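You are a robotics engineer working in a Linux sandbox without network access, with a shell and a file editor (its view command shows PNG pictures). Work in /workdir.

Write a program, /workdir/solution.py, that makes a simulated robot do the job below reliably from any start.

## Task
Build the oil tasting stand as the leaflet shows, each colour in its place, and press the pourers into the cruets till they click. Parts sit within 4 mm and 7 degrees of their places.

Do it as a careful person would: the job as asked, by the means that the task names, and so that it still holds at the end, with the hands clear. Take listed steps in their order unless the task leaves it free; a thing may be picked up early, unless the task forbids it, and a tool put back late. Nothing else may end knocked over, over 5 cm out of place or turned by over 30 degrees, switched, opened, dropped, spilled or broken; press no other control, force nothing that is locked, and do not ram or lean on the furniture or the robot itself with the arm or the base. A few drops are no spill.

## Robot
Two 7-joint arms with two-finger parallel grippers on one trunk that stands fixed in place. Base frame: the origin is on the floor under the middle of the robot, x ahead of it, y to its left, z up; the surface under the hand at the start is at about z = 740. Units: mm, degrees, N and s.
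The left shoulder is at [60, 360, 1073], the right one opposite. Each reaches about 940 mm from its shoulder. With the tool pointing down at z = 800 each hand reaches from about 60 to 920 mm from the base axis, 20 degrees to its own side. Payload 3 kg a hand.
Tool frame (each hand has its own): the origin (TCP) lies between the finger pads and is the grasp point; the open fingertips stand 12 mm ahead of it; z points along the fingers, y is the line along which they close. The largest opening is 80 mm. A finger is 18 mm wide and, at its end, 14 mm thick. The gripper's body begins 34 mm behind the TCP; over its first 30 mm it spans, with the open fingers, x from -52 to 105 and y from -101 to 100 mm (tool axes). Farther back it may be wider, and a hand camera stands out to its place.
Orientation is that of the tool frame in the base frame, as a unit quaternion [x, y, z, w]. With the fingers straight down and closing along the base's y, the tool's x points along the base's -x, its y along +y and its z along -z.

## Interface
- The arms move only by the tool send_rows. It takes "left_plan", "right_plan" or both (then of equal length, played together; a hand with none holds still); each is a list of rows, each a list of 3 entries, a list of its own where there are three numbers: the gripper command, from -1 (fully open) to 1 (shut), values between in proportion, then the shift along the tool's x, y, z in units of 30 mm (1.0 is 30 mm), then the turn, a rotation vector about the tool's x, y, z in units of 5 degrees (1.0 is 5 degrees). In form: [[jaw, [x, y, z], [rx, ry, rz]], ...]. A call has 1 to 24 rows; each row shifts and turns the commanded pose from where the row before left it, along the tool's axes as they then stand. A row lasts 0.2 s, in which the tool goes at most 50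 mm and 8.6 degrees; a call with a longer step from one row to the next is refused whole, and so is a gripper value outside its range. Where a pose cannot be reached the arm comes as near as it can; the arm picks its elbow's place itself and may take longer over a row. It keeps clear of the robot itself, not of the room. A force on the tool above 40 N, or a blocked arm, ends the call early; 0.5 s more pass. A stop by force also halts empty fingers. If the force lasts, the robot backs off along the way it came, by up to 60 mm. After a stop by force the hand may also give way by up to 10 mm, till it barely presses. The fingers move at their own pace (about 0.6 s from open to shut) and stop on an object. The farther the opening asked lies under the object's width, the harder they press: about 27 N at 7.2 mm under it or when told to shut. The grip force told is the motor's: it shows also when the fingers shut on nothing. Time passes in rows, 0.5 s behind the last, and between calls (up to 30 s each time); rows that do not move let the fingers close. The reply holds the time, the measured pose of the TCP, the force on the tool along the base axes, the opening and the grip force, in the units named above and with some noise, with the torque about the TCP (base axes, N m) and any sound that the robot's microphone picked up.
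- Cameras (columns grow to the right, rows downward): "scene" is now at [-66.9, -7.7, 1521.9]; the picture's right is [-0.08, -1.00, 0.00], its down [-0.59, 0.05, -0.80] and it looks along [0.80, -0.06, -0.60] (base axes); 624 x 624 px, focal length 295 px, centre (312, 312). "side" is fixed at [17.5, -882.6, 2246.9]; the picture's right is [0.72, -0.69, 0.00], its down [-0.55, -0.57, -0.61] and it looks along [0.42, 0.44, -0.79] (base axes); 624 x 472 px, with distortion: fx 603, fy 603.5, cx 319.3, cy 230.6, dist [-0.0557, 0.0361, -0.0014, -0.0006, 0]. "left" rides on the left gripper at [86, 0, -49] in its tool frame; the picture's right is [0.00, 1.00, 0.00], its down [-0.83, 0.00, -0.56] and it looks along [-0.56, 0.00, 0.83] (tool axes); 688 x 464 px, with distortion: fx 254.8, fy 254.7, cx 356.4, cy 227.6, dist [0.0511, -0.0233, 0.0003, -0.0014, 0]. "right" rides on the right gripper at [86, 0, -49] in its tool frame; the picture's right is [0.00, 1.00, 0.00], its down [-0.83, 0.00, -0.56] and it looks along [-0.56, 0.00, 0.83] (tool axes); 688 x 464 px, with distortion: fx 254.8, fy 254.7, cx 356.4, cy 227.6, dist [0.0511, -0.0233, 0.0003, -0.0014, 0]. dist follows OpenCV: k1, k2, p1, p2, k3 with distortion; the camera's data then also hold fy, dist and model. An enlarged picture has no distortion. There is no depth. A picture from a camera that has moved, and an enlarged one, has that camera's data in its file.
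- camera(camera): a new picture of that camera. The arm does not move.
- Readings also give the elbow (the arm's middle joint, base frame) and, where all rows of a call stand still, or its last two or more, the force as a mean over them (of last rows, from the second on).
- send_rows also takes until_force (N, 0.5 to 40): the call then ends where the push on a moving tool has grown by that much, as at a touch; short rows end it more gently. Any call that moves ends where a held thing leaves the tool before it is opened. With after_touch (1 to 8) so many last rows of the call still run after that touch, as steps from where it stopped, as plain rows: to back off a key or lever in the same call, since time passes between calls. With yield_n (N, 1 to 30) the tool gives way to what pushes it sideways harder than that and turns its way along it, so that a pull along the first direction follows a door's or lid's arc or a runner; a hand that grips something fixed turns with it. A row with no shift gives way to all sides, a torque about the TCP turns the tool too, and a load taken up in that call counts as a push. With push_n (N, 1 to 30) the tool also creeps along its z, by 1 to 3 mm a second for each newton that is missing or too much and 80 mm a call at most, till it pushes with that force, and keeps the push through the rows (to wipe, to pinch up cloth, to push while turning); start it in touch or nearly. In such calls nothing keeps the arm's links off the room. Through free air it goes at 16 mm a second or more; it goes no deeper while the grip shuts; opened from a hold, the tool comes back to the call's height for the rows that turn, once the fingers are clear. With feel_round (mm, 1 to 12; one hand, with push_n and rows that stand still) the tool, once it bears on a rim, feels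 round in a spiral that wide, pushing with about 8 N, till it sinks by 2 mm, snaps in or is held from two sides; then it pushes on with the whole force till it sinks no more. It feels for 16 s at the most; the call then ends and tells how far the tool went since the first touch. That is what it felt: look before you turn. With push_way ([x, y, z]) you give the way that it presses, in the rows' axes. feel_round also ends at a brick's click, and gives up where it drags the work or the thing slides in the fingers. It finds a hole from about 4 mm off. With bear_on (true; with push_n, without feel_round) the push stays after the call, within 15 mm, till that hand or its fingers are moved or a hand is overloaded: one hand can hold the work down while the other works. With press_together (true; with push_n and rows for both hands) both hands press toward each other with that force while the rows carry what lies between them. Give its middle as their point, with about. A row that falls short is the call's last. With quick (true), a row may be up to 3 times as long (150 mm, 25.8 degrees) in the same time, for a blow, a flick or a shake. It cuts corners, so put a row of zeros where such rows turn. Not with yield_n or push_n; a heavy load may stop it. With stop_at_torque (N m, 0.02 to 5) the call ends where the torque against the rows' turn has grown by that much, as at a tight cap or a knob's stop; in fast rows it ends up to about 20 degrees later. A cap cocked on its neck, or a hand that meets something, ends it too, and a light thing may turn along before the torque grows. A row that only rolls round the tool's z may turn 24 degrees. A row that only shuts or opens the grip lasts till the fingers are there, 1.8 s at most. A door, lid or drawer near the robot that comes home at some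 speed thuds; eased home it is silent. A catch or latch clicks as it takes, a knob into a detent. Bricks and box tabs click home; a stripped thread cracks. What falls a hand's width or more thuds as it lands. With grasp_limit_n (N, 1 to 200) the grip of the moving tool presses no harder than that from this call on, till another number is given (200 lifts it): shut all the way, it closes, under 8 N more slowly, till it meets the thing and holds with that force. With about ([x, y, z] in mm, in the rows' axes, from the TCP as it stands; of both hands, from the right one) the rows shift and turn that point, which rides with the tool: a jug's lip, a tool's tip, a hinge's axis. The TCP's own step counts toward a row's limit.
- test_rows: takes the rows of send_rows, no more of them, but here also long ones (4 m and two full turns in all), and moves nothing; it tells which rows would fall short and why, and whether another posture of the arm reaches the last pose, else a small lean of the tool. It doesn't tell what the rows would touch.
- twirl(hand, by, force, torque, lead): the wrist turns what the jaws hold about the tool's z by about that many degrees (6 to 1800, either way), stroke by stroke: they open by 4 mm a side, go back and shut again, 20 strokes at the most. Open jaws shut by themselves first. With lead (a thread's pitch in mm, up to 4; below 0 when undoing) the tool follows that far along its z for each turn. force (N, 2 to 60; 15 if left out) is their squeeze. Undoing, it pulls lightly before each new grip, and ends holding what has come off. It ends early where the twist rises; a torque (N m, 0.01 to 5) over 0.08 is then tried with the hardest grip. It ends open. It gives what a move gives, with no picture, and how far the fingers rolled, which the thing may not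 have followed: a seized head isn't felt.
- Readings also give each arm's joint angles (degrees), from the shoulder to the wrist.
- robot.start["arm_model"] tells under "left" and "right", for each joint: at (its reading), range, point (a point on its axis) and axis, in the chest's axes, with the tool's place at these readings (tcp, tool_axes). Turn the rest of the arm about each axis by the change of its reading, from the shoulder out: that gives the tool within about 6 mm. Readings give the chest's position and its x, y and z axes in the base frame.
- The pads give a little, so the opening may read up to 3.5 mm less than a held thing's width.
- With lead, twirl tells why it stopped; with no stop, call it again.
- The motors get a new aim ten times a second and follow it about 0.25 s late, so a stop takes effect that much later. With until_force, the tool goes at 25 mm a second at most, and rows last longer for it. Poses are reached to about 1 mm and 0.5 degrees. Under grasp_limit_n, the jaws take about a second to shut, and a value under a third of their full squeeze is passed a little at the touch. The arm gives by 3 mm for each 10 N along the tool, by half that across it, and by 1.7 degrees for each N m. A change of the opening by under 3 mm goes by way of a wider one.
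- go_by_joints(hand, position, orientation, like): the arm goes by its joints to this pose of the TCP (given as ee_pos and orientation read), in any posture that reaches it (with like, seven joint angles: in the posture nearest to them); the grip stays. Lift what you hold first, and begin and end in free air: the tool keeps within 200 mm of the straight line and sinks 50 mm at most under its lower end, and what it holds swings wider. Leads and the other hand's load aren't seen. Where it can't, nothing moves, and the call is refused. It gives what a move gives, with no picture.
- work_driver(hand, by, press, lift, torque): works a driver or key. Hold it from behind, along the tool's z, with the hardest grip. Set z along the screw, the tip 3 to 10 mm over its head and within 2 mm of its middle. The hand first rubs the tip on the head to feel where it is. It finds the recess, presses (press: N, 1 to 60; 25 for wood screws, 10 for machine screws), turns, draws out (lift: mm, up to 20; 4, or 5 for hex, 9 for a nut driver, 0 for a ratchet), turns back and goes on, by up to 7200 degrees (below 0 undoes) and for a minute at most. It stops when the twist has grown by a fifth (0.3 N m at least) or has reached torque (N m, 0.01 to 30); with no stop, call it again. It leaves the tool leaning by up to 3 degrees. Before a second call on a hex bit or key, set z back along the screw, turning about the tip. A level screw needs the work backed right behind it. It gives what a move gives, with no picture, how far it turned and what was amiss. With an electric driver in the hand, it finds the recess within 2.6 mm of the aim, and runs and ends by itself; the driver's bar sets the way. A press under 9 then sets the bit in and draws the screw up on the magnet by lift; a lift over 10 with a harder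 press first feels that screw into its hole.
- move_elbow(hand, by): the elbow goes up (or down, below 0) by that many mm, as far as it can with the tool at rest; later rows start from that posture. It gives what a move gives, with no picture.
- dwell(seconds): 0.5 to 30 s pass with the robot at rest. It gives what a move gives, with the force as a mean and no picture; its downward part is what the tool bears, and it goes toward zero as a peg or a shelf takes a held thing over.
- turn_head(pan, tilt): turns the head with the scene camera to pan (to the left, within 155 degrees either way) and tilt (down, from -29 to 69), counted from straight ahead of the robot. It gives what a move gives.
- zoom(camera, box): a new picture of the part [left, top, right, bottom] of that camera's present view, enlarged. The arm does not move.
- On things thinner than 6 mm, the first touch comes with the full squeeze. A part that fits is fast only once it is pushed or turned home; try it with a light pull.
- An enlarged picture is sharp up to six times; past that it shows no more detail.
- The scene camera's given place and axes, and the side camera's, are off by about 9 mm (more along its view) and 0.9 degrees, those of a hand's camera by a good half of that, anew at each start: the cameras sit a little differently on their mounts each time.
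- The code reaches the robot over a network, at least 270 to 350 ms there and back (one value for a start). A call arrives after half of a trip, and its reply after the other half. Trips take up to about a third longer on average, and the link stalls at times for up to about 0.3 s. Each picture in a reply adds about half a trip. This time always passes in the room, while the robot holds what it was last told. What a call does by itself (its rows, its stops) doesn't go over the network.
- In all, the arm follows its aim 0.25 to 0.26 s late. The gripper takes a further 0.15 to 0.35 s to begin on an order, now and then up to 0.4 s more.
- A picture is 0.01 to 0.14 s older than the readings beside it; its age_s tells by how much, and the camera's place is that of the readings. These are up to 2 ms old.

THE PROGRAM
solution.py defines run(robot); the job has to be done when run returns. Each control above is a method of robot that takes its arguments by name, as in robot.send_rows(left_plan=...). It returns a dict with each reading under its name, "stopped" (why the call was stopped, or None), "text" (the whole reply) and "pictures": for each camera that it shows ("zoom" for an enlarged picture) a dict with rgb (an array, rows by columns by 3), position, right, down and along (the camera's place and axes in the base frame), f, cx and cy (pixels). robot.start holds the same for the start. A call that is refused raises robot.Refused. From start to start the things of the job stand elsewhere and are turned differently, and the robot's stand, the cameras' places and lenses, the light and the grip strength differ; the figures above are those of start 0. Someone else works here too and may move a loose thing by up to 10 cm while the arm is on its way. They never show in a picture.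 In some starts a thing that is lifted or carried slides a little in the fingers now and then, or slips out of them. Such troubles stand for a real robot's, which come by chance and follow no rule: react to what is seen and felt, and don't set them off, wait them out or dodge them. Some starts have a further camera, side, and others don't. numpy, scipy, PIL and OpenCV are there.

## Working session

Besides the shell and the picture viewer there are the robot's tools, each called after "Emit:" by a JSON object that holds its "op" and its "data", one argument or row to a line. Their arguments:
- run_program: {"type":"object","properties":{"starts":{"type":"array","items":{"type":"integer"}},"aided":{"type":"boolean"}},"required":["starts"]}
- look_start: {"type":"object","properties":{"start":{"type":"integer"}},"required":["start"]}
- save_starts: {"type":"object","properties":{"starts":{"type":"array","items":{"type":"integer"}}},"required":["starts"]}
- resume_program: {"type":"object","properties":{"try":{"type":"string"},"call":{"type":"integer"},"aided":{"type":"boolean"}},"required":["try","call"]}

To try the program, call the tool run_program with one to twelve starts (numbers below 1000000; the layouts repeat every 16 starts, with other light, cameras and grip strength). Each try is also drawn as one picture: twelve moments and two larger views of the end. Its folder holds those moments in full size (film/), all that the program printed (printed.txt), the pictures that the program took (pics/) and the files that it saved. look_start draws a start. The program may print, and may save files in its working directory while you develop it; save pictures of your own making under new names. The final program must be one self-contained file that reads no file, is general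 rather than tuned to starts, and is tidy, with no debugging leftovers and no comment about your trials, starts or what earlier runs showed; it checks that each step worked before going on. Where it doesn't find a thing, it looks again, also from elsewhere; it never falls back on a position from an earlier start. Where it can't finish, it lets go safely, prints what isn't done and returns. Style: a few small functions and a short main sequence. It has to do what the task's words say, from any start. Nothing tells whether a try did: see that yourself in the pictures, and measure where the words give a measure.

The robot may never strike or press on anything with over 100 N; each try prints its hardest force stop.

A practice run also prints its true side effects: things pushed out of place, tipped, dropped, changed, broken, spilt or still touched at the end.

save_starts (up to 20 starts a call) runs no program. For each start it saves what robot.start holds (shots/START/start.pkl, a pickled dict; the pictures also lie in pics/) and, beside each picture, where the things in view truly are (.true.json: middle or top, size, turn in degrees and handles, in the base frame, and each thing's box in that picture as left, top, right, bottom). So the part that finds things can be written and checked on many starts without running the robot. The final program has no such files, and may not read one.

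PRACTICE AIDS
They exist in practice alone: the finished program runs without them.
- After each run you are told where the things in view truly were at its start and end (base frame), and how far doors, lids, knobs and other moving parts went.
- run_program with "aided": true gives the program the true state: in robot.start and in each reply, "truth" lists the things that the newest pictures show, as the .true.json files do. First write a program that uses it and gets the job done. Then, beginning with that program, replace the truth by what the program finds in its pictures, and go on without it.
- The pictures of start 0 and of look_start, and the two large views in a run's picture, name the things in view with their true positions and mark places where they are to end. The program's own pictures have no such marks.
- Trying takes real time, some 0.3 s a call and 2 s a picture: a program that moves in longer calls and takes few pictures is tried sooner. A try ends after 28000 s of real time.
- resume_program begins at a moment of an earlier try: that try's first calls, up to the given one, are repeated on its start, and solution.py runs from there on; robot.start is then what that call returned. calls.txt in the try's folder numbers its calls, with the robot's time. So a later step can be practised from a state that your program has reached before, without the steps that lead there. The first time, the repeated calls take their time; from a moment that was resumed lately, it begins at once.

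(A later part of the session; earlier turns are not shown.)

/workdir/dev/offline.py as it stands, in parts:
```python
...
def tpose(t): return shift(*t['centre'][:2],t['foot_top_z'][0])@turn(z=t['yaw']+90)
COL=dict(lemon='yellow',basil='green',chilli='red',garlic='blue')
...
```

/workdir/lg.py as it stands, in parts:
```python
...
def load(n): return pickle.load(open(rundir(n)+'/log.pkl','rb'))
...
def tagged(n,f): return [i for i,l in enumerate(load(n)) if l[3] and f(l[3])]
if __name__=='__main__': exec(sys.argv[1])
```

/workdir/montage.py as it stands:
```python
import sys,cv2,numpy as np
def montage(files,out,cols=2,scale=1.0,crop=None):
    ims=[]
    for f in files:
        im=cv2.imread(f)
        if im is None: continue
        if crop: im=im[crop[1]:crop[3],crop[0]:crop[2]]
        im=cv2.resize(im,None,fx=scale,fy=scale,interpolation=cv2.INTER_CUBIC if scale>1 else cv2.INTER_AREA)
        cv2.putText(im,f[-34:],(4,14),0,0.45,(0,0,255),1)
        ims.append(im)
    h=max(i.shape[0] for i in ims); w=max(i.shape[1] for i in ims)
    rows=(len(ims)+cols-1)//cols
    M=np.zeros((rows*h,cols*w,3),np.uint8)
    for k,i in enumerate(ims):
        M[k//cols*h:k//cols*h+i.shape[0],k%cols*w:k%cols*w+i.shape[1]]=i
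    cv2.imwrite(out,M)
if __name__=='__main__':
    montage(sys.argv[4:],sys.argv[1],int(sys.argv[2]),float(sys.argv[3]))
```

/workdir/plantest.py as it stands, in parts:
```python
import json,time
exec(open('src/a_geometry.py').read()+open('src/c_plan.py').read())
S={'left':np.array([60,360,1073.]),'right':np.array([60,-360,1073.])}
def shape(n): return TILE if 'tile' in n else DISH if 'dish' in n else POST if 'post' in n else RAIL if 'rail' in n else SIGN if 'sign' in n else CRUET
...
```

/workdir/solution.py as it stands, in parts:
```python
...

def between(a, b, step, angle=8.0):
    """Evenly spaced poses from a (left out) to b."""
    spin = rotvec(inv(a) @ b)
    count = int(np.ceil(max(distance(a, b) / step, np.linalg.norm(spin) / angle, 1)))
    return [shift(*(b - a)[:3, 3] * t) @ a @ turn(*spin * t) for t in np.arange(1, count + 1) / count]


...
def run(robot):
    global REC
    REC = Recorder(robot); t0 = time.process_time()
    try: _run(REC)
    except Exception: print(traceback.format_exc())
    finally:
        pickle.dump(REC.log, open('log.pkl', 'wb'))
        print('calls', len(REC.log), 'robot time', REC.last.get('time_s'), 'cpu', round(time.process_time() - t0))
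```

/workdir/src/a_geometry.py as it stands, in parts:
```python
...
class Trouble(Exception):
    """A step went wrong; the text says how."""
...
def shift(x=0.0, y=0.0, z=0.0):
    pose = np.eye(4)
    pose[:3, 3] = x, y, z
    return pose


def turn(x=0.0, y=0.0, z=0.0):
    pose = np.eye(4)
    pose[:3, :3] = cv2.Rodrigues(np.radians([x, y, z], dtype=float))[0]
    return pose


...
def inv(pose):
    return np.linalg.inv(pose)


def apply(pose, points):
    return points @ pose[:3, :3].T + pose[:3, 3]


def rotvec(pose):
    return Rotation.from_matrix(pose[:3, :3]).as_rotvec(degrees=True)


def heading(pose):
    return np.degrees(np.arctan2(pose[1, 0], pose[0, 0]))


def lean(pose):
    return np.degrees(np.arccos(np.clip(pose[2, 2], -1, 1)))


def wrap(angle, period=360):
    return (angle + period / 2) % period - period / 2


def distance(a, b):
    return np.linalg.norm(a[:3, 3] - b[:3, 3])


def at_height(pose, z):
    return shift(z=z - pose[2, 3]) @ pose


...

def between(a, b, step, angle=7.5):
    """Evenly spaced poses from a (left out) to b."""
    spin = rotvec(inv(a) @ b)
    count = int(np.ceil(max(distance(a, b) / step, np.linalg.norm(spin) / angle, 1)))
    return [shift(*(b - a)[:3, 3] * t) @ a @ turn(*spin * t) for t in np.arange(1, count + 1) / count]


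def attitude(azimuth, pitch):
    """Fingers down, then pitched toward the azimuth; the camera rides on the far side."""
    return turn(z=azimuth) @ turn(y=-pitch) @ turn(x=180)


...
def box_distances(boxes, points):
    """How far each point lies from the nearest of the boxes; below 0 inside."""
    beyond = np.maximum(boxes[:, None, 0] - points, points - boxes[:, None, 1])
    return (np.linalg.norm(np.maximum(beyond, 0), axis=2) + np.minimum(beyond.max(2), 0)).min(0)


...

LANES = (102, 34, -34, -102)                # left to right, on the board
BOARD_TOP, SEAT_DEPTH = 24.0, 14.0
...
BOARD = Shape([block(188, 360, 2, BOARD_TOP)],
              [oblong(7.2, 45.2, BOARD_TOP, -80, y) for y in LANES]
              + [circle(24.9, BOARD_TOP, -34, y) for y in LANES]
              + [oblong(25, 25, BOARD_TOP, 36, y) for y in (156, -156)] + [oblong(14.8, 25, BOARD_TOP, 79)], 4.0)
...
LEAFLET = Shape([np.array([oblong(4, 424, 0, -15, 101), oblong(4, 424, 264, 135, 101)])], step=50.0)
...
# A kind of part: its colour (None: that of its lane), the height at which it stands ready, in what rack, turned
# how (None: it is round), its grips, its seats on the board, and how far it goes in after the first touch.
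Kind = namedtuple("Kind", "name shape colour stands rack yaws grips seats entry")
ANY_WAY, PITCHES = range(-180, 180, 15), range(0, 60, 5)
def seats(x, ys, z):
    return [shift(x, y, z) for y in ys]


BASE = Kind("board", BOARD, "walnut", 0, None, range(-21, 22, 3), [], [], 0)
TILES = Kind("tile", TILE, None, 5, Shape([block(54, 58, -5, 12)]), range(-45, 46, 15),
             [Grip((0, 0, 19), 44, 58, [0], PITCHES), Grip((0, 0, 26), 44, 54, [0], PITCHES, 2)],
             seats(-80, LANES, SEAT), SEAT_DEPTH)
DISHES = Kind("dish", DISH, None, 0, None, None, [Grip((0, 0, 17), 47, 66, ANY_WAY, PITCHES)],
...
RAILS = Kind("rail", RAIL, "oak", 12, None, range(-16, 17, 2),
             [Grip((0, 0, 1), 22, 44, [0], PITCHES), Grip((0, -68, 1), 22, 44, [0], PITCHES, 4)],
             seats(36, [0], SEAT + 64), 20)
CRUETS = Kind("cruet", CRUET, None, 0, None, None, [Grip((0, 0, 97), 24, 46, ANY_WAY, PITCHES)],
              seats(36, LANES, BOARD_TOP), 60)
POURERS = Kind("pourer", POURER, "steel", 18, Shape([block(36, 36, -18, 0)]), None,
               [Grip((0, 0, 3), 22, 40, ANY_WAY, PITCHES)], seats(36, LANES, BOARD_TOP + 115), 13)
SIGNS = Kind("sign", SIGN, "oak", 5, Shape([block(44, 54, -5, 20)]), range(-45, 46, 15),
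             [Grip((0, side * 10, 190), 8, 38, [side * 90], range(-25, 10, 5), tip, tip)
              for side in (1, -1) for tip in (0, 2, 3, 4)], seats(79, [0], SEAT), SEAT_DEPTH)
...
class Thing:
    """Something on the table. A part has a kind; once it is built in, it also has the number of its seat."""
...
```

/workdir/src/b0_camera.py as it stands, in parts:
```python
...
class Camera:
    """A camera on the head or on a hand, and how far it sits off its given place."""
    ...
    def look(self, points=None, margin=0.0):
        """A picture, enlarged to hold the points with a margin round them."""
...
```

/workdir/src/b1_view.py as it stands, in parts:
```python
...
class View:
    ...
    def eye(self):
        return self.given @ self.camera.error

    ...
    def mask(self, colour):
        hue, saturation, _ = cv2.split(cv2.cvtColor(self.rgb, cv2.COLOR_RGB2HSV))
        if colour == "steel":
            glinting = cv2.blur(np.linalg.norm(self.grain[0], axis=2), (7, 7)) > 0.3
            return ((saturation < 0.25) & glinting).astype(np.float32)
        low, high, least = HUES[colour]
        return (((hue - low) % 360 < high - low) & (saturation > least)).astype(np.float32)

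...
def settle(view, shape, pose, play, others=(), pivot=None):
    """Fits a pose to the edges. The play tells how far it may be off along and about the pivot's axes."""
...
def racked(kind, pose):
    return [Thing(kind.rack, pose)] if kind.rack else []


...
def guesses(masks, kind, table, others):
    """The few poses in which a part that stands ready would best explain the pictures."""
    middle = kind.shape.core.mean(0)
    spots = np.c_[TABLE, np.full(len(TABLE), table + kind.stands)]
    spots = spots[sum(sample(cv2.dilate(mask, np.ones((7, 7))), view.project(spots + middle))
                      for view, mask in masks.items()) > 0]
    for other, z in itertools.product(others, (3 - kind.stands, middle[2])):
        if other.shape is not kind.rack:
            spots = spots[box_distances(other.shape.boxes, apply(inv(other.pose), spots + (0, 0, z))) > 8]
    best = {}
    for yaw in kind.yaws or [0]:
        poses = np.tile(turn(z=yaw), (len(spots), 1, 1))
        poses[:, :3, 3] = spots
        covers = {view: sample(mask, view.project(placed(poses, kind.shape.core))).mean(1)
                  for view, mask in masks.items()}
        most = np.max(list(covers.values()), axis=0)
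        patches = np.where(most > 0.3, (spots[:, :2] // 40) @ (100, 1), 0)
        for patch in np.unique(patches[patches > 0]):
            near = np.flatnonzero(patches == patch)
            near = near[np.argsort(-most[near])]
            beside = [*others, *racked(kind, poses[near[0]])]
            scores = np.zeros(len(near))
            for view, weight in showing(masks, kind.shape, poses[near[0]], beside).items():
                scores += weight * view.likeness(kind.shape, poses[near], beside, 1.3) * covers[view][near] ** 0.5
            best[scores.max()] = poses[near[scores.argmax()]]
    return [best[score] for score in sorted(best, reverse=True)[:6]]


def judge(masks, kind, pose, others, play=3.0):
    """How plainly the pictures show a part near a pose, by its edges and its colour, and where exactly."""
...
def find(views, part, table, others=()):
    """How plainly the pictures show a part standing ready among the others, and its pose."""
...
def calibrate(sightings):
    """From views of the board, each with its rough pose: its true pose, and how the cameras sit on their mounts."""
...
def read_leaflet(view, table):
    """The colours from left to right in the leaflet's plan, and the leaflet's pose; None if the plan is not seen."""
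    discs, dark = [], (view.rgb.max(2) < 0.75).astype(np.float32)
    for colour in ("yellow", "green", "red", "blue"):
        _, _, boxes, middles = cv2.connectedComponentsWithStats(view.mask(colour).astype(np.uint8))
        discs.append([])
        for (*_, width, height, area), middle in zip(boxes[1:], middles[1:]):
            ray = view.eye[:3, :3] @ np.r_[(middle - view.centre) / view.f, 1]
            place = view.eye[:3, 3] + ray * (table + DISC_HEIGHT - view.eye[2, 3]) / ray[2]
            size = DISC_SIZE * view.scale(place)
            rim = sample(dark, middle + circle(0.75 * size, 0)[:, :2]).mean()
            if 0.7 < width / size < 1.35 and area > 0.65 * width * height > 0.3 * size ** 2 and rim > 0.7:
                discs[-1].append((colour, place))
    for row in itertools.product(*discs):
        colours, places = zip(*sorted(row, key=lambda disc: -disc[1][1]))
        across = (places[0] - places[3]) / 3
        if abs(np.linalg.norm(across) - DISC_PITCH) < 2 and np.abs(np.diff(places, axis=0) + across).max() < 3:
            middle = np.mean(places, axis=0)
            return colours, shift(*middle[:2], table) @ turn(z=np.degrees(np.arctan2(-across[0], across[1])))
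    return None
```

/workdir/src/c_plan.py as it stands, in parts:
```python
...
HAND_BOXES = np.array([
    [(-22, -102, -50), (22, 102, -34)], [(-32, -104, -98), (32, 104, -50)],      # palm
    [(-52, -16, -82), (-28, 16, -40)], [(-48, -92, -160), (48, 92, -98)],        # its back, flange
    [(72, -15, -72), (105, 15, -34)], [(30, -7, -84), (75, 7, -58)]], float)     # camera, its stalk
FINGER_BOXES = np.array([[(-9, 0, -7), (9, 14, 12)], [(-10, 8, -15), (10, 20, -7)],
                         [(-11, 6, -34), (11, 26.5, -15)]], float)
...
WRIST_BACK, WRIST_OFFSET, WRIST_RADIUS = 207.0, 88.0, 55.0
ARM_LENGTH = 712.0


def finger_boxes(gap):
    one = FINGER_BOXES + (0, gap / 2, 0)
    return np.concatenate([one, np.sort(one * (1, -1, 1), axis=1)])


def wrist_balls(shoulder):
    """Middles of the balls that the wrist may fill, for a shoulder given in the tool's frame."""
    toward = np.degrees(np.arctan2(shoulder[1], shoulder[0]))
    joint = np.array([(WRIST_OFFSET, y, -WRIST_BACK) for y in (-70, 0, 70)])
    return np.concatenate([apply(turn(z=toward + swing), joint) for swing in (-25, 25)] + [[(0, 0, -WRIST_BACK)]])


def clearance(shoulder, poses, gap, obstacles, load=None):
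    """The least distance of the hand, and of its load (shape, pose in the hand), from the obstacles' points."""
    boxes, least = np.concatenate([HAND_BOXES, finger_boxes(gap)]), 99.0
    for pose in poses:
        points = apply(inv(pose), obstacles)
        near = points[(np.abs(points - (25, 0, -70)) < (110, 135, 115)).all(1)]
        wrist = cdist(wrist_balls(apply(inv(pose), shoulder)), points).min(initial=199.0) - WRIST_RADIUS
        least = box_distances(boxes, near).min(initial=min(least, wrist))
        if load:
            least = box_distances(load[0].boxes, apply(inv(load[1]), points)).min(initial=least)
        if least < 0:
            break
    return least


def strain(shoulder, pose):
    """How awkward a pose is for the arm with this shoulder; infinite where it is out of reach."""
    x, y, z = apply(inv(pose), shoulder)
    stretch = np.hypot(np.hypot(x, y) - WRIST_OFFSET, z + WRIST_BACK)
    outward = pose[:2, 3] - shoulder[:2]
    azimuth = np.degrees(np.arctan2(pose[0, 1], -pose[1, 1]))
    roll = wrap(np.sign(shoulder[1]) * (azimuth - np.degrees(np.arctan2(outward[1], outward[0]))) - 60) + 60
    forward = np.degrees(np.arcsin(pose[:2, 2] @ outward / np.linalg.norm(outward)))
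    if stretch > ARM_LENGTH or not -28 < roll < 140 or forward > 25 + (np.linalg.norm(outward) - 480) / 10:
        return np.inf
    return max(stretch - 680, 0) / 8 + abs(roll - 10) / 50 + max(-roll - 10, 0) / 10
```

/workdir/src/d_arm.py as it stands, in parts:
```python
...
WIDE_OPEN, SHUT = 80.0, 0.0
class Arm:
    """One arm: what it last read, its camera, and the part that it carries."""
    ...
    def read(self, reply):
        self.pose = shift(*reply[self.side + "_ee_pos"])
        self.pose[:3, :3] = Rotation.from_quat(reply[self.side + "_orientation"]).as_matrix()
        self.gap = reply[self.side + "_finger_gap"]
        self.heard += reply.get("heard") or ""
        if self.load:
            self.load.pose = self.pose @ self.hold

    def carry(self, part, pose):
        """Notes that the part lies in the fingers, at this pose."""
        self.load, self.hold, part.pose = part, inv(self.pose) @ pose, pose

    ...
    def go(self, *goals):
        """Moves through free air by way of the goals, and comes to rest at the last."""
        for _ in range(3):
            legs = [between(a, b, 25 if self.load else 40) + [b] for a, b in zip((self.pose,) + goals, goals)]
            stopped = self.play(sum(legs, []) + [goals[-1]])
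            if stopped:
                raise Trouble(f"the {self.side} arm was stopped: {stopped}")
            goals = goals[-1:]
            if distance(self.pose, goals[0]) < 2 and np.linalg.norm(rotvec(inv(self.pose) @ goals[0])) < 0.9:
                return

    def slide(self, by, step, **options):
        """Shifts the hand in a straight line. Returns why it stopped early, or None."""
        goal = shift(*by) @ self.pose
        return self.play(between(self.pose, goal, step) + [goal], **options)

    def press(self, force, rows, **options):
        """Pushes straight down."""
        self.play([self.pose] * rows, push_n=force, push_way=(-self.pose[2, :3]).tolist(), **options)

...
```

```bash
cd /workdir && python3 - <<'E'
p='src/a_geometry.py'; s=open(p).read()
s=s.replace('''# how (None: it is round), its grips, its seats on the board, and how far it goes in after the first touch.
Kind = namedtuple("Kind", "name shape colour stands rack yaws grips seats entry")''','''# how (None: it is round), its grips, its seats on the board, what takes it in there, and how deep.
Kind = namedtuple("Kind", "name shape colour stands rack yaws grips seats host entry")''')
s=s.replace("range(-21, 22, 3), [], [], 0)","range(-21, 22, 3), [], [np.eye(4)], None, 0)")
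s=s.replace("SEAT), SEAT_DEPTH)","SEAT), BASE, SEAT_DEPTH)").replace("SEAT + 64), 20)","SEAT + 64), BASE, 20)").replace("BOARD_TOP), 60)","BOARD_TOP), RAILS, 60)").replace("BOARD_TOP + 115), 13)","BOARD_TOP + 115), CRUETS, 13)")
s=s.replace('''def at_height(''','''def angle(a, b):
    return np.linalg.norm(rotvec(inv(a) @ b))


def at_height(''')
s=s.replace('''def between(a, b, step, angle=8.0):''','XX').replace("def between(a, b, step, angle=7.5):","def between(a, b, step):").replace("np.linalg.norm(spin) / angle, 1)","angle(a, b) / 7.5, 1)")
s=s.replace('''LANES = (102''','''COLOURS = "yellow", "green", "red", "blue"
LANES = (102''')
open(p,'w').write(s)
p='src/b1_view.py'; s=open(p).read()
s=s.replace('for colour in ("yellow", "green", "red", "blue"):','for colour in COLOURS:')
open(p,'w').write(s)
p='src/d_arm.py'; s=open(p).read()
s=s.replace("np.linalg.norm(rotvec(inv(self.pose) @ goals[0])) < 0.9","angle(self.pose, goals[0]) < 0.9")
open(p,'w').write(s)
p='src/c_plan.py'; s=open(p).read()
a=s.index("def clearance("); b=s.index("def strain(")
s=s[:a]+'''def clearance(arm, poses, gap, obstacles):
    """The least distance of a hand at these poses, and of its load, from the obstacles' points."""
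    boxes, least = np.concatenate([HAND_BOXES, finger_boxes(gap)]), 99.0
    for pose in poses:
        points = apply(inv(pose), obstacles)
        near = points[(np.abs(points - (25, 0, -70)) < (110, 135, 115)).all(1)]
        wrist = cdist(wrist_balls(apply(inv(pose), arm.shoulder)), points[points[:, 2] < -120]).min(initial=199.0)
        least = box_distances(boxes, near).min(initial=min(least, wrist - WRIST_RADIUS))
        if arm.load:
            least = box_distances(arm.load.shape.boxes, apply(inv(arm.hold), points)).min(initial=least)
        if least < 0:
            break
    return least


'''+s[b:]
s=s.replace('''def strain(shoulder, pose):
    """How awkward a pose is for the arm with this shoulder; infinite where it is out of reach."""
    x, y, z = apply(inv(pose), shoulder)''','''def strain(arm, pose):
    """How awkward a pose is for an arm; infinite where it is out of reach."""
    x, y, z = apply(inv(pose), arm.shoulder)''').replace("outward = pose[:2, 3] - shoulder[:2]","outward = pose[:2, 3] - arm.shoulder[:2]").replace("np.sign(shoulder[1]) * (azimuth","arm.outward * (azimuth")
s=s.replace('''FINGER_BOXES = np''','''HAND_CORNERS = np.array([corner for box in HAND_BOXES for corner in itertools.product(*box.T)])
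FINGER_BOXES = np''')
s=s.replace("ARM_LENGTH = 712.0\n","ARM_LENGTH = 712.0\nSIDESTEPS = (-70, 0), (-50, 60), (-50, -60), (0, 80), (0, -80)\n")
s+='''

def route(arm, goal, obstacles, ceiling):
    """The corners of a low, free way to the goal: out of the tight place, across, and in again."""
    def room(*corners):
        if any(strain(arm, corner) == np.inf for corner in corners[1:]):
            return -np.inf
        poses = sum((between(a, b, 15) for a, b in zip(corners, corners[1:])), [corners[0]])
        return clearance(arm, poses, max(arm.opening, arm.gap), obstacles)

    def ways_out(end, z, sidesteps):
        top, needed = at_height(end, max(z, end[2, 3])), min(room(end) - 1, 10)
        ways = [[top]] + [[shift(*step) @ pose for pose in way] for step in sidesteps for way in ([top], [end, top])]
        return [way for way in ways if room(way[-1]) > 15 and room(end, *way) > needed][:3]

    for sidesteps in ((), SIDESTEPS):
        for z in np.arange(min(arm.pose[2, 3], goal[2, 3]), ceiling, 20):
            for out, back in itertools.product(ways_out(arm.pose, z, sidesteps), ways_out(goal, z, sidesteps)):
                if room(out[-1], back[-1]) > 15:
                    return *out, *back[::-1], goal
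    raise Trouble(f"the {arm.side} hand finds no free way")
'''
open(p,'w').write(s)
E
cat > src/e_bench.py <<'E'


# ---------------------------------------------------------------- what stands where

TABLE_HEIGHT = 740.0
SEEN = 0.3                                  # a thing that shows less plainly than this is not taken as seen
BOARD_LOOKS = (-60, 60, 190, 50, 5), (-110, 0, 170, 0, 30), (-130, -20, 130, -25, 50)   # x, y, z, azimuth, pitch


class Bench:
    """The arms, the head's camera, and what is known of the things on the table."""

    def __init__(self, robot):
        self.arms = [Arm(robot, side) for side in ("left", "right")]
        robot.turn_head(pan=-3, tilt=38)
        self.head = Camera(robot, "scene", robot.camera(camera="scene")["pictures"]["scene"])
        self.table, self.colours, self.fixtures = TABLE_HEIGHT, None, []
        self.board = Thing(BOARD, None, BASE.colour, BASE, 0)
        self.parts = [Thing(kind.shape, None, kind.colour or colour, kind)
                      for kind in STEPS for colour in COLOURS[:len(kind.seats)]]

    def things(self, without=None):
        everything = [self.board, *self.parts, *self.fixtures]
        return [thing for thing in everything if thing.pose is not None and thing is not without]

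    def loose(self, kind=None):
        return [part for part in self.parts if part.seat is None and (kind is None or part.kind is kind)]

    def missing(self):
        return [part for part in self.parts if part.pose is None]

    def obstacles(self, without=None):
        return np.concatenate([apply(thing.pose, thing.shape.skin) for thing in self.things(without)]
                              + [np.zeros((1, 3))])

    def host(self, kind, seat):
        """The thing that takes a part in at this seat."""
        return next(thing for thing in self.things()
                    if thing.kind is kind.host and thing.seat == seat % len(kind.host.seats))

    def place(self, kind, seat):
        host = self.host(kind, seat)
        return host.pose @ inv(host.kind.seats[host.seat]) @ kind.seats[seat]

    def note(self, thing, pose):
        """Takes down where a thing was seen. What is built in goes with the board."""
        for part in self.parts if thing is self.board else []:
            if part.seat is not None:
                part.pose = pose @ inv(thing.pose) @ part.pose
        if thing.kind.rack and thing.seat is None:
            self.fixtures = [other for other in self.fixtures if distance(other.pose, pose) > 20]
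            self.fixtures += racked(thing.kind, pose)
        thing.pose = pose

    def search(self, views):
        """Looks for the missing parts in the views; the plainest first, since they may hide others."""
        for least in (0.42, SEEN):
            for part in sorted(self.missing(), key=lambda part: -part.shape.height):
                quality, pose = find(views, part, self.table, self.things())
                if quality > least:
                    self.note(part, pose)

    def region(self, xs, ys):
        return np.array(list(itertools.product(xs, ys, (self.table, self.table + 120))))


def travel(bench, arm, goal):
    """Takes a hand to the goal, with the other one out of the way."""
    if distance(arm.pose, goal) < 12 and angle(arm.pose, goal) < 8:
        arm.go(goal)
    else:
        park(bench, [other for other in bench.arms if other is not arm])
        arm.go(*route(arm, goal, bench.obstacles(arm.load), bench.table + 400))


def park(bench, arms):
    for arm in arms:
        if distance(arm.pose, arm.rest) > 12:
            arm.go(*route(arm, arm.rest, bench.obstacles(arm.load), bench.table + 400))


def head_views(bench):
    return [bench.head.look(bench.region((520, 1000), ys)) for ys in ((-620, -130), (-260, 200), (80, 520))]


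def hand_views(bench):
    """Views from the two hands: first one of each half of the table, then closer ones all over it."""
    lookouts = [(640, 320, 45, (560, 980), (170, 470))]
    lookouts += [(x, y, 30, (x - 110, x + 150), (y - 130, y + 130)) for y in (220, 0, 440) for x in (720, 560)]
    for (x, y, pitch, xs, ys), arm in itertools.product(lookouts, bench.arms):
        try:
            travel(bench, arm, shift(x, y * arm.outward, bench.table + 260) @ attitude(0, pitch))
        except Trouble:
            continue
        yield arm.camera.look(bench.region(xs, np.multiply(ys, arm.outward)))


def get_ready(bench):
    """Turns the hands' cameras to the table, finds the board, and learns from it how the cameras sit."""
    for arm in bench.arms:
        arm.go(shift(*arm.rest[:3, 3]) @ attitude(90 * arm.outward, 0), arm.rest)
    for ys in ((-260, 200), (-620, 520)):
        view = bench.head.look(bench.region((520, 1000), ys))
        quality, rough = find([view], bench.board, bench.table)
        if quality > SEEN / 2:
            break
    else:
        raise Trouble("the board is not to be seen")
    sightings = [(view, rough)]
    for arm in bench.arms:
        for x, y, z, azimuth, pitch in BOARD_LOOKS:
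            arm.go(rough @ shift(x, y * arm.outward, z) @ attitude(azimuth * arm.outward, pitch))
            view = arm.camera.look()
            sightings.append((view, find([view], bench.board, bench.table)[1]))
        arm.go(arm.rest)
    bench.board.pose = calibrate([(view, pose) for view, pose in sightings if pose is not None])
    bench.table = bench.board.pose[2, 3]


def survey(bench):
    """Reads the leaflet and finds the loose parts afresh; while one is missing, it looks from elsewhere too."""
    park(bench, bench.arms)
    more = hand_views(bench)
    views = head_views(bench) + list(itertools.islice(more, 2))
    for part in bench.loose():
        part.pose = None
    while views[-1]:
        for view in views:
            plan = None if bench.colours else read_leaflet(view, bench.table)
            if plan:
                bench.colours = plan[0]
                bench.fixtures.append(Thing(LEAFLET, plan[1]))
        bench.search(views)
        if bench.colours and not bench.missing():
            return
        views.append(next(more, None))
    if not bench.colours:
        raise Trouble("the leaflet cannot be read")
E
cat > src/f_job.py <<'E'


# ---------------------------------------------------------------- choosing a grasp

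# The hand's pose on the part, and by how much a round part is turned on its way to the seat.
Plan = namedtuple("Plan", "cost part seat arm grip take spin")
LET_GO = 8.0                                # the fingers open this much wider to let go


def rise(part, grip):
    """How far the hand goes up to be clear of the part."""
    return part.shape.height - grip.at[2] + 18


def awkwardness(bench, arm, pose, opening, height, obstacles):
    """How much is against the hand coming straight down to a pose from this height."""
    cost = max(strain(arm, pose), strain(arm, shift(z=height) @ pose))
    if cost == np.inf or apply(pose, HAND_CORNERS)[:, 2].min() < bench.table + BOARD_TOP + 4:
        return np.inf
    room = clearance(arm, [shift(z=z) @ pose for z in np.linspace(0, height, 4)], opening, obstacles)
    return cost + max(12 - room, 0) ** 2 / 16 if room > 1.5 else np.inf


def plans(bench, part, seat):
    """The ways to take a part and put it in its seat."""
    kind, goal = part.kind, bench.place(part.kind, seat)
    points = np.concatenate([apply(thing.pose, thing.shape.skin) for thing in bench.things(part)
                             if thing.shape is not kind.rack])
    here, there = (points[np.linalg.norm(points[:, :2] - pose[:2, 3], axis=1) < 330] for pose in (part.pose, goal))
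    for arm, grip in itertools.product(bench.arms, kind.grips):
        up = rise(part, grip)
        for pitch in grip.pitches:
            tips = 12 * np.cos(np.radians(pitch)) + 9 * abs(np.sin(np.radians(pitch)))
            hands = [shift(*grip.at) @ shift(z=tips) @ attitude(azimuth, pitch) for azimuth in grip.azimuths]
            takes = np.array([awkwardness(bench, arm, part.pose @ turn(y=-grip.tip) @ hand, grip.opening, up, here)
                              for hand in hands])
            if takes.min() < np.inf:
                puts = np.array([awkwardness(bench, arm, goal @ hand, grip.width + LET_GO, max(up, kind.entry + 10),
                                             there) for hand in hands])
                i, j = [(takes + puts).argmin()] * 2 if kind.yaws else (takes.argmin(), puts.argmin())
                cost = takes[i] + puts[j] + grip.cost + abs(pitch - np.mean(grip.pitches)) / 20
                if cost < np.inf:
                    yield Plan(cost, part, seat, arm, grip, hands[i], grip.azimuths[j] - grip.azimuths[i])


def choose(bench, kind):
    """The next move of a step: the seats are filled from right to left as far as the parts can be got at."""
    taken, options = [part.seat for part in bench.parts if part.kind is kind], []
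    for seat in reversed(range(len(kind.seats))):
        for part in bench.loose(kind):
            if seat not in taken and part.pose is not None and part.colour == (kind.colour or bench.colours[seat]):
                options += plans(bench, part, seat)
        if any(plan.cost < 9 for plan in options):
            break
    if not options:
        raise Trouble(f"no {kind.name} can be found and reached")
    return min(options, key=lambda plan: plan.cost)


# ---------------------------------------------------------------- taking a part

def approach(bench, plan):
    """Brings the open hand over the part and looks. Returns whether all there stands as it was thought to."""
    arm, part, expected = plan.arm, plan.part, plan.part.pose
    arm.opening = plan.grip.opening
    travel(bench, arm, shift(z=rise(part, plan.grip)) @ part.pose @ turn(y=-plan.grip.tip) @ plan.take)
    view = arm.camera.look(apply(part.pose, part.shape.corners), 60)
    quality, pose = find([view], part, bench.table, bench.things(part))
    LOG('pre', part, quality, pose, expected)
    if quality < SEEN:
        raise Trouble(f"the {part} is not where it was")
    bench.note(part, pose)
    for other in bench.loose():
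        if other is not part and other.pose is not None and distance(other.pose, pose) < 130:
            quality, seen = judge({view: view.mask(other.colour)}, other.kind, other.pose, bench.things(other))
            LOG('nb', other, quality, seen, other.pose)
            if quality > SEEN:
                bench.note(other, seen)
    return distance(pose, expected) < 5 and angle(pose, expected) < 10


def pick_up(plan):
    arm, part, grip = plan.arm, plan.part, plan.grip
    take = part.pose @ turn(y=-grip.tip) @ plan.take
    arm.go(shift(z=rise(part, grip) - 8) @ take)
    arm.slide((take - arm.pose)[:3, 3], 5, until_force=6)
    LOG('down', part, 0, arm.pose, take)
    if distance(arm.pose, take) > 4:
        raise Trouble(f"the fingers met something on their way down to the {part}")
    off = (inv(take) @ arm.pose)[:3, 3] * (1, 0, 1)
    arm.grip(SHUT)
    if abs(arm.gap - grip.width) > 4:
        raise Trouble(f"the fingers did not close on the {part}")
    arm.carry(part, arm.pose @ shift(*-off) @ inv(plan.take))
    arm.slide((0, 0, rise(part, grip)), 10)


# ---------------------------------------------------------------- putting it in

def check_hold(bench, arm, view):
    """Sees how the part lies in the fingers now."""
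    part, others = arm.load, bench.things(arm.load)
    pivot = shift(*arm.pose[:3, 3]) @ turn(z=heading(arm.pose @ turn(z=-90)) + 90)
    spin = 1.0 if part.kind.yaws else 0.0
    fits = [settle(view, part.shape, part.pose, play, others, pivot)
            for play in ((2.5, 1, 1, 0.7, 2, 1.5 * spin), (8, 1, 12, 1, 20, 2 * spin))]
    supports = [view.support(part.shape, fit, others) for fit in fits]
    best = int(supports[1] > supports[0] + 0.1)
    LOG('hold', part, supports, fits[best], part.pose)
    if supports[best] < SEEN:
        raise Trouble(f"it cannot be seen how the {part} lies in the fingers")
    arm.carry(part, fits[best])


def check_host(bench, host, place, view):
    """Sees where the thing that is to take a part in stands now."""
    others = bench.things(host)
    pose = settle(view, host.shape, host.pose, (4, 4, 0, 0, 0, 1 if host.kind.yaws else 0), others, place)
    support = view.support(host.shape, pose, others)
    LOG('host', host, support, pose @ inv(host.pose) @ place, place)
    if support < SEEN:
        raise Trouble(f"the {host} is not where it was")
    bench.note(host, pose)


def insert(arm, goal, entry):
    """Lowers the load into its place, feeling for the opening if it meets the rim. Returns whether it went in."""
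    def height():
        return arm.load.pose[2, 3] - goal[2, 3]

    arm.go(shift(z=entry + 7) @ goal @ inv(arm.hold))
    for above in (entry + 5, entry + 3):
        arm.slide((shift(z=above) @ goal - arm.load.pose)[:3, 3], 5)
    LOG('aim', arm.load, 0, arm.load.pose, goal)
    arm.slide((0, 0, -height() - 5), 2, until_force=5)
    LOG('lowered', arm.load, 0, arm.load.pose, goal)
    if height() > max(entry - 3, 3):
        arm.press(8, 3, feel_round=3)
        LOG('felt', arm.load, 0, arm.load.pose, goal)
    if 1.5 < height() < entry - 3:
        arm.press(8, int(np.clip(height() / 2, 8, 24)), yield_n=1)
        LOG('yield', arm.load, 0, arm.load.pose, goal)
    return height() < 5


def clicked(arm):
    return arm.heard.rfind("snap") > arm.heard.rfind("pop")


def put_in(bench, plan):
    arm, part, kind = plan.arm, plan.part, plan.part.kind

    def goal():
        return bench.place(kind, plan.seat) @ turn(z=plan.spin)

    for _ in range(5):
        hover = shift(z=kind.entry + 10)
        travel(bench, arm, hover @ goal() @ inv(arm.hold))
        view = arm.camera.look(apply(part.pose, part.shape.corners), 45)
        check_hold(bench, arm, view)
        check_host(bench, bench.host(kind, plan.seat), goal(), view)
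        if distance(part.pose, hover @ goal()) < 5 and angle(part.pose, goal()) < 4:
            arm.heard = ""
            if insert(arm, goal(), kind.entry):
                break
            arm.slide((0, 0, (hover @ goal() - part.pose)[2, 3]), 10)
    else:
        raise Trouble(f"the {part} does not go in")
    for force in (10, 18) if kind is POURERS else ():
        if not clicked(arm):
            arm.press(force, 8, yield_n=1)
            LOG('pressed', arm.load, force, arm.load.pose, goal())
    arm.grip(arm.gap + LET_GO)
    arm.slide((0, 0, rise(part, plan.grip)), 15)
    view, others = arm.camera.look(apply(part.pose, part.shape.corners), 25), bench.things(part)
    part.pose = settle(view, part.shape, goal(), (2, 2, 0, 0, 0, 1 if kind.yaws else 0), others)
    support = view.support(part.shape, part.pose, others)
    LOG('after', part, support, part.pose, goal(), arm.heard)
    if support < SEEN or distance(part.pose, goal()) > 4:
        raise Trouble(f"the {part} does not sit in its place")
    part.seat = plan.seat


def let_go(bench, plan, origin):
    """After a trouble: puts back what the hand still holds, and gets the hand clear."""
    arm = plan.arm
    if arm.load:
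        entry = max(plan.part.kind.rack.height, 0) - plan.part.shape.corners[:, 2].min() if plan.part.kind.rack else 0
        travel(bench, arm, shift(z=entry + 20) @ origin @ inv(arm.hold))
        insert(arm, origin, entry)
    arm.grip(max(arm.gap, plan.grip.width) + LET_GO)
    arm.slide((0, 0, rise(plan.part, plan.grip)), 15)


def build(bench, kind):
    """One step of the leaflet: puts in all parts of a kind."""
    troubles = 0
    while bench.loose(kind):
        plan = origin = None
        try:
            plan = choose(bench, kind)
            LOG('plan', plan.part, plan.cost, plan.part.pose, None, plan.arm.side, plan.grip.at, plan.grip.tip, rotvec(plan.take @ turn(x=180)).round(), plan.spin)
            if approach(bench, plan):
                origin = plan.part.pose
                pick_up(plan)
                put_in(bench, plan)
        except Trouble as trouble:
            print(f"Trouble: {trouble}.")
            LOG('trouble', None, 0, None, None, str(trouble))
            if origin is not None:
                let_go(bench, plan, origin)
            troubles += 1
            if troubles > 2:
                raise
            survey(bench)


def run(robot):
    bench = Bench(robot)
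    try:
        get_ready(bench)
        survey(bench)
        for kind in STEPS:
            build(bench, kind)
    except Trouble as trouble:
        print(f"Giving up: {trouble}.")
    park(bench, bench.arms)
    left = ", ".join(str(part) for part in bench.loose())
    print(f"Not done: {left}." if left else "The stand is built.")
E
cat > dev/record.py <<'E'


import pickle, time, traceback
np.set_printoptions(suppress=True, precision=1, linewidth=170)
NOTES = []
def LOG(tag, thing, value, pose, expected, *more):
    NOTES.append(dict(call=len(REC.log) - 1, tag=tag, name=str(thing), value=value, pose=pose, expected=expected, more=more, state=STATE()))
def STATE():
    b = BENCH[0]
    return dict(table=b.table, colours=b.colours, things=[(t.kind.name if t.kind else [k.name for k in STEPS if k.rack is t.shape], t.colour, t.pose, t.seat) for t in [b.board] + b.parts + b.fixtures],
                cams={c.name: (c.error, c.white) for c in [b.head] + [a.camera for a in b.arms]}, loads={a.side: (b.parts.index(a.load), a.hold) for a in b.arms if a.load})
BENCH = []
_init = Bench.__init__
def _init2(self, robot):
    _init(self, robot); BENCH.append(self)
Bench.__init__ = _init2
class Recorder:
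    def __init__(s, robot):
        s._robot, s.start, s.Refused, s.log, s.tag, s.last = robot, robot.start, robot.Refused, [], None, robot.start
        s.log.append(('start', {}, s.strip(robot.start), None))
    def strip(s, r):
        r = dict(r); r['pictures'] = {k: {a: b for a, b in p.items() if a != 'rgb'} for k, p in r.get('pictures', {}).items()}
        return r
    def __getattr__(s, name):
        def call(**kw):
            r = getattr(s._robot, name)(**kw)
            s.log.append((name, kw, s.strip(r), s.tag)); s.tag = None
            if 'time_s' in r: s.last = r
            return r
        return call
_run = run
def run(robot):
    global REC
    REC = Recorder(robot); t0 = time.process_time()
    try: _run(REC)
    except Exception: print(traceback.format_exc())
    finally:
        pickle.dump(REC.log, open('log.pkl', 'wb')); pickle.dump(NOTES, open('notes.pkl', 'wb'))
        print('calls', len(REC.log), 'robot time', REC.last.get('time_s'), 'cpu', round(time.process_time() - t0))
E
cat > dev/t_plan.py <<'E'
"""Kinematic dry run of the planner on true layouts."""
from offline import *
import json
def LOG(*a): pass
def layout(s):
    seen={}
    for f in glob.glob(f'/workdir/shots/{s}/pics/*.true.json'):
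        j=json.load(open(f)); j=j if isinstance(j,list) else j.get('things',j)
        for t in j: seen[(t['name'],tuple(np.round(t['centre'][:2])))]=t
    return list(seen.values())
def fake(s):
    st=pickle.load(open(f'/workdir/shots/{s}/start.pkl','rb'))
    class R:
        start=st
        def turn_head(**k): pass
        def camera(**k): return st
    b=Bench(R); b.colours=COLOURS; b.board.pose=shift(720,-50,740); T=layout(s)
    b.fixtures.append(Thing(LEAFLET,shift(975,-100,740)))
    for k,p in enumerate(b.parts):
        if p.kind is POURERS: pose=shift(610+56.67*(k%4),190,758)
        elif p.kind is TILES: pose=shift(640+50*((k+s)%4),-465,745)
        else: t=next(t for t in T if t['name'].endswith(p.kind.name) and COL.get(t['name'].split()[0],p.colour)==p.colour and not t.get('used')); t['used']=1; pose=tpose(t)
        b.note(p,pose if p.kind.yaws else shift(*pose[:3,3]))
    for a in b.arms:
        a.pose=a.rest; a.corners=0
        def go(*g,a=a):
            a.corners=max(a.corners,len(g)); a.top=max(p[2,3] for p in g); a.pose=g[-1]
        a.go=go
    return b
def dry(b):
    out=''
    for kind in STEPS:
        out+=f'\n  {kind.name}:'
        while b.loose(kind):
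            try:
                p=choose(b,kind); a=p.arm; a.corners=0; up=shift(z=rise(p.part,p.grip))
                a.opening=a.gap=p.grip.opening; take=p.part.pose@turn(y=-p.grip.tip)@p.take
                travel(b,a,up@take); a.opening=0; a.gap=p.grip.width; a.carry(p.part,a.pose@inv(p.take))
                goal=b.place(kind,p.seat)@turn(z=p.spin); travel(b,a,shift(z=kind.entry+10)@goal@p.take); a.load=None
                p.part.pose,p.part.seat=goal,p.seat; a.pose=up@goal@p.take; a.opening=a.gap=p.grip.width+8
                az=heading(p.take@turn(z=-90))-90
                out+=f" [{p.seat}{a.side[0]} c{p.cost:.0f} az{wrap(az):.0f}>{wrap(az+p.spin):.0f} p{180-lean(p.take):.0f} g{kind.grips.index(p.grip)}{' SIDE' if a.corners>3 else ''} z{a.top:.0f}]"
            except Trouble as e:
                out+=f' TROUBLE {e} {[(str(q),q.pose[:2,3].round()) for q in b.loose(kind)]}'
                free=[i for i in range(len(kind.seats)) if i not in [q.seat for q in b.parts if q.kind is kind]]
                for q,i in zip(b.loose(kind),free): q.pose,q.seat=b.place(kind,i),i
                for a in b.arms: a.pose=a.rest; a.load=None
    return out
if __name__=='__main__':
    for s in map(int,sys.argv[1:]):
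        t0=time.time(); o=dry(fake(s)); print(s,round(time.time()-t0),o,flush=True)
E
export OMP_NUM_THREADS=1 OPENBLAS_NUM_THREADS=1; python3 dev/t_plan.py 0 7 > v/o0.txt 2>&1 & python3 dev/t_plan.py 6 9 > v/o1.txt 2>&1; wait; cat v/o0.txt v/o1.txt
```

```text
0 15 
  tile: [3r c1 az0>0 p15 g0 z827] [2r c5 az0>0 p30 g1 z855] [1r c5 az0>0 p30 g1 z855] [0r c5 az0>0 p30 g1 z855]
  dish: [3r c0 az0>0 p25 g0 z842] [2r c4 az-30>30 p15 g0 z841] [1r c3 az0>30 p15 g0 z841] [0r c3 az0>30 p15 g0 z841]
  post: [1r c1 az0>0 p40 g0 z857] [0l c5 az30>30 p30 g1 z876]
  rail: [0r c6 az0>0 p35 g0 z875]
  cruet: [3l c1 az15>-30 p35 g0 z968] [2l c0 az15>-30 p25 g0 z988] [1l c0 az0>-15 p25 g0 z968] [0l c0 az0>-15 p25 g0 z968]
  pourer: [3r c3 az30>45 p25 g0 z935] [2l c3 az0>15 p25 g0 z935] [1l c4 az-15>0 p35 g0 z935] [0l c6 az45>0 p5 g0 z933]
  sign: [0r c13 az-90>-90 p25 g7 z1059]
7 16 
  tile: [3r c1 az0>0 p25 g0 z828] [2r c5 az0>0 p30 g1 z855] [1r c5 az0>0 p30 g1 z855] [0r c5 az0>0 p30 g1 z855]
  dish: [3r c0 az-15>0 p25 g0 z842] [2r c4 az-45>30 p15 g0 z841] [1r c4 az-45>30 p15 g0 z841] [0r c3 az0>30 p15 g0 z841]
  post: [1r c8 az-30>-30 p55 g1 z875] [0l c2 az0>0 p20 g0 z857]
  rail: [0r c6 az0>0 p35 g0 z875]
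  cruet: [3l c1 az15>-30 p35 g0 z988] [2l c1 az15>-30 p35 g0 z988] [1l c0 az0>-15 p25 g0 z968] [0l c0 az0>-15 p25 g0 z968]
  pourer: [3r c3 az30>45 p25 g0 z935] [2l c3 az0>15 p25 g0 z935] [1l c4 az-15>0 p35 g0 z935] [0l c6 az45>0 p5 g0 z933]
  sign: [0r c13 az-90>-90 p25 g7 z1059]
6 14 
  tile: [3r c1 az0>0 p25 g0 z828] [2r c5 az0>0 p30 g1 z855] [1r c5 az0>0 p30 g1 z855] [0r c5 az0>0 p30 g1 z855]
  dish: [3r c0 az-15>0 p25 g0 z842] [2r c3 az0>30 p15 g0 z841] [1r c3 az0>30 p15 g0 z841] [0r c3 az0>30 p15 g0 z841]
  post: [1r c1 az0>0 p25 g0 z857] [0l c7 az-15>-15 p10 g1 z914]
  rail: [0r c6 az0>0 p35 g0 z875]
  cruet: [3l c0 az15>-30 p35 g0 z968] [2l c5 az15>-30 p45 g0 z988] [1l c0 az0>-15 p25 g0 z968] [0l c0 az0>-15 p30 g0 z968]
  pourer: [3r c3 az30>45 p25 g0 z935] [2l c3 az0>15 p25 g0 z935] [1l c4 az-15>0 p35 g0 z935] [0l c6 az45>0 p5 g0 z933]
  sign: [0r c13 az-90>-90 p25 g7 z1059]
9 17 
  tile: [3r c1 az0>0 p25 g0 z828] [2r c5 az0>0 p30 g1 z855] [1r c5 az0>0 p30 g1 z855] [0r c5 az0>0 p30 g1 z855]
  dish: [3r c0 az-15>0 p25 g0 z842] [1r c0 az0>15 p25 g0 z842] [0r c3 az15>30 p15 g0 z841] [2r c12 az15>30 p10 g0 SIDE z841]
  post: [1r c6 az-45>-45 p40 g1 z876] [0l c1 az0>0 p25 g0 z857]
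  rail: [0r c6 az0>0 p35 g0 z875]
  cruet: [3l c1 az15>-30 p35 g0 z988] [2l c0 az0>-30 p25 g0 z968] [1l c0 az0>-15 p25 g0 z968] [0l c4 az0>-15 p50 g0 z968]
  pourer: [3r c3 az30>45 p25 g0 z935] [2l c3 az0>15 p25 g0 z935] [1l c4 az-15>0 p35 g0 z935] [0l c6 az45>0 p5 g0 z933]
  sign: [0r c13 az-90>-90 p25 g7 z1059]
```

```bash
cd /workdir && cat > dev/t_sign.py <<'E'
from t_plan import *
def stretch(arm,pose):
    x,y,z=apply(inv(pose),arm.shoulder); return np.hypot(np.hypot(x,y)-WRIST_OFFSET,z+WRIST_BACK)
for s in (0,1,2,3,4,5):
    b=fake(s); print(b.arms[1].shoulder)
a=b.arms[1]; p=b.parts[-1]; goal=b.place(SIGNS,0); print(six(p.pose))
for y in(-10,5):
  for pitch in (-30,-25,-20,-15,-10,-5,0,5):
    tips=12*np.cos(np.radians(pitch))+9*abs(np.sin(np.radians(pitch))); h=shift(0,y,190+tips)@attitude(-90,pitch)
    print(y,pitch,'take',[(round(stretch(a,p.pose@turn(y=-t)@h)),round(stretch(a,shift(z=45)@p.pose@turn(y=-t)@h))) for t in(0,1,2,3,4)],'put',round(stretch(a,goal@h)),round(stretch(a,shift(z=45)@goal@h)),strain(a,goal@h))
E
export OMP_NUM_THREADS=1 OPENBLAS_NUM_THREADS=1; python3 dev/t_sign.py; python3 lg.py "changes(7,'sign')"; python3 - <<'E'
import pickle,numpy as np
st=pickle.load(open('/workdir/shots/0/start.pkl','rb'))
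for j in st['arm_model']['right']['joints'] if isinstance(st['arm_model']['right'],dict) and 'joints' in st['arm_model']['right'] else [st['arm_model']['right']]: print(j)
E
```

```text
[  59.66 -360.12 1072.9 ]
[  60.1 -359.9 1072.9]
[  59.86 -360.02 1073.  ]
[  60.  -359.8 1073. ]
[  60.1 -360.1 1073. ]
[  60.  -359.9 1073. ]
[ 865. -385.  745.    0.    0.    0.]
-10 -30 take [(732, 737), (725, 730), (718, 723), (711, 716), (705, 710)] put 679 684 2.041764656940033
-10 -25 take [(730, 735), (723, 728), (716, 721), (709, 714), (702, 707)] put 684 689 2.5541086984913917
-10 -20 take [(728, 734), (721, 727), (714, 720), (707, 712), (700, 705)] put 689 695 3.218424274953834
-10 -15 take [(726, 732), (719, 725), (712, 718), (705, 711), (698, 704)] put 695 701 3.938579783084053
-10 -10 take [(725, 731), (717, 724), (710, 716), (703, 709), (696, 702)] put 701 708 4.70959650788963
-10 -5 take [(723, 730), (716, 723), (709, 715), (702, 708), (694, 701)] put 708 715 5.526159809019534
-10 0 take [(722, 729), (715, 721), (708, 714), (701, 707), (693, 700)] put 715 722 inf
-10 5 take [(722, 728), (714, 721), (707, 714), (700, 706), (693, 699)] put 722 729 inf
5 -30 take [(729, 734), (722, 728), (716, 721), (709, 714), (702, 707)] put 683 688 2.474614668722934
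5 -25 take [(727, 733), (721, 726), (714, 719), (707, 712), (700, 705)] put 688 694 3.1104167922720176
5 -20 take [(726, 732), (719, 725), (712, 718), (705, 711), (698, 703)] put 694 700 3.8082316212622356
5 -15 take [(725, 731), (717, 724), (710, 716), (703, 709), (696, 702)] put 700 706 4.563239630349498
5 -10 take [(723, 730), (716, 722), (709, 715), (702, 708), (695, 701)] put 706 713 5.370213998174661
5 -5 take [(722, 729), (715, 722), (708, 714), (701, 707), (694, 700)] put 713 720 inf
5 0 take [(722, 728), (715, 721), (707, 714), (700, 706), (693, 699)] put 720 727 inf
5 5 take [(722, 728), (714, 721), (707, 713), (700, 706), (693, 699)] put 728 735 inf
0 None [([865.0, -385.0, 855.0], -90.0, 0)]
235 None [([865.0, -393.0, 856.0], -90.0, 5)]
244 None [([865.0, -395.0, 856.0], -90.0, 6)]
{'at': [11.2, -10.99, 6.59, 139.99, 1.61, 50.95, 16.67], 'range': [[-164.0, 164.0], [-99.0, 99.0], [-164.0, 164.0], [6.0, 174.0], [-164.0, 164.0], [-33.0, 179.0], [-209.0, 119.0]], 'point': [[60.0, -360.0, 0.0], [60.0, -360.0, 0.0], [0.9, -371.7, 310.2], [78.0, -346.8, 325.8], [412.8, -244.2, 147.9], [412.8, -244.2, 147.9], [497.1, -219.0, 40.9]], 'axis': [[0.0, 0.0, 1.0], [-0.1942, 0.981, 0.0], [-0.187, -0.037, 0.9817], [-0.3034, 0.9526, -0.0219], [0.7439, 0.2225, -0.6301], [-0.2866, 0.9581, 0.0], [-0.0002, -0.0001, -1.0]], 'slides': [False, False, False, False, False, False, False], 'tcp': [497.1, -219.0, -59.1], 'tool_axes': [[-1.0, 0.0004, 0.0002], [0.0004, 1.0, -0.0001], [-0.0002, -0.0001, -1.0]]}
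```

```bash
cd /workdir && sed -i 's/range(-25, 10, 5), tip, tip)/range(-25, 10, 5), 2 * tip, tip)/' src/a_geometry.py && sed -i 's/ARM_LENGTH = 712.0/ARM_LENGTH = 714.0/' src/c_plan.py && cat > build.sh <<'E'
#!/bin/sh
# dev build: program plus recorder
cd /workdir && cat src/*.py dev/record.py > solution.py && python3 -m py_compile solution.py && wc -l solution.py
E
chmod +x build.sh && ./build.sh; export OMP_NUM_THREADS=1 OPENBLAS_NUM_THREADS=1; python3 dev/t_plan.py 0 1 2 3 4 5 8 > v/o0.txt 2>&1 & python3 dev/t_plan.py 10 11 12 13 14 15 > v/o1.txt 2>&1; wait; cat v/o0.txt v/o1.txt | grep -E "^[0-9]|TROUBLE|SIDE|c[1-9][0-9] " | cut -c1-260
```

```text
1089 solution.py
0 16 
  sign: [0r c16 az-90>-90 p20 g6 z1058]
1 15 
  sign: [0r c16 az-90>-90 p20 g6 z1058]
2 14 
  dish: [3r c1 az-30>0 p25 g0 z842] [1r c0 az0>15 p25 g0 z842] [0r c3 az-15>30 p15 g0 z841] TROUBLE no dish can be found and reached [('red dish', array([ 801., -382.]))]
  sign: [0r c16 az-90>-90 p20 g6 z1058]
3 15 
  sign: [0r c16 az-90>-90 p20 g6 z1058]
4 13 
  sign: [0r c16 az-90>-90 p20 g6 z1058]
5 19 
  sign: [0r c16 az-90>-90 p20 g6 z1058]
8 16 
  sign: [0r c16 az-90>-90 p20 g6 z1058]
10 14 
  sign: [0r c16 az-90>-90 p20 g6 z1058]
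11 18 
  sign: [0r c16 az-90>-90 p20 g6 z1058]
12 17 
  sign: [0r c16 az-90>-90 p20 g6 z1058]
13 18 
  sign: [0r c16 az-90>-90 p20 g6 z1058]
14 17 
  sign: [0r c16 az-90>-90 p20 g6 z1058]
15 18 
  dish: [3r c1 az-15>0 p25 g0 z842] [1r c0 az0>15 p25 g0 z842] [0r c3 az0>30 p15 g0 z841] [2r c10 az-30>30 p10 g0 z841]
  sign: [0r c16 az-90>-90 p20 g6 z1058]
```

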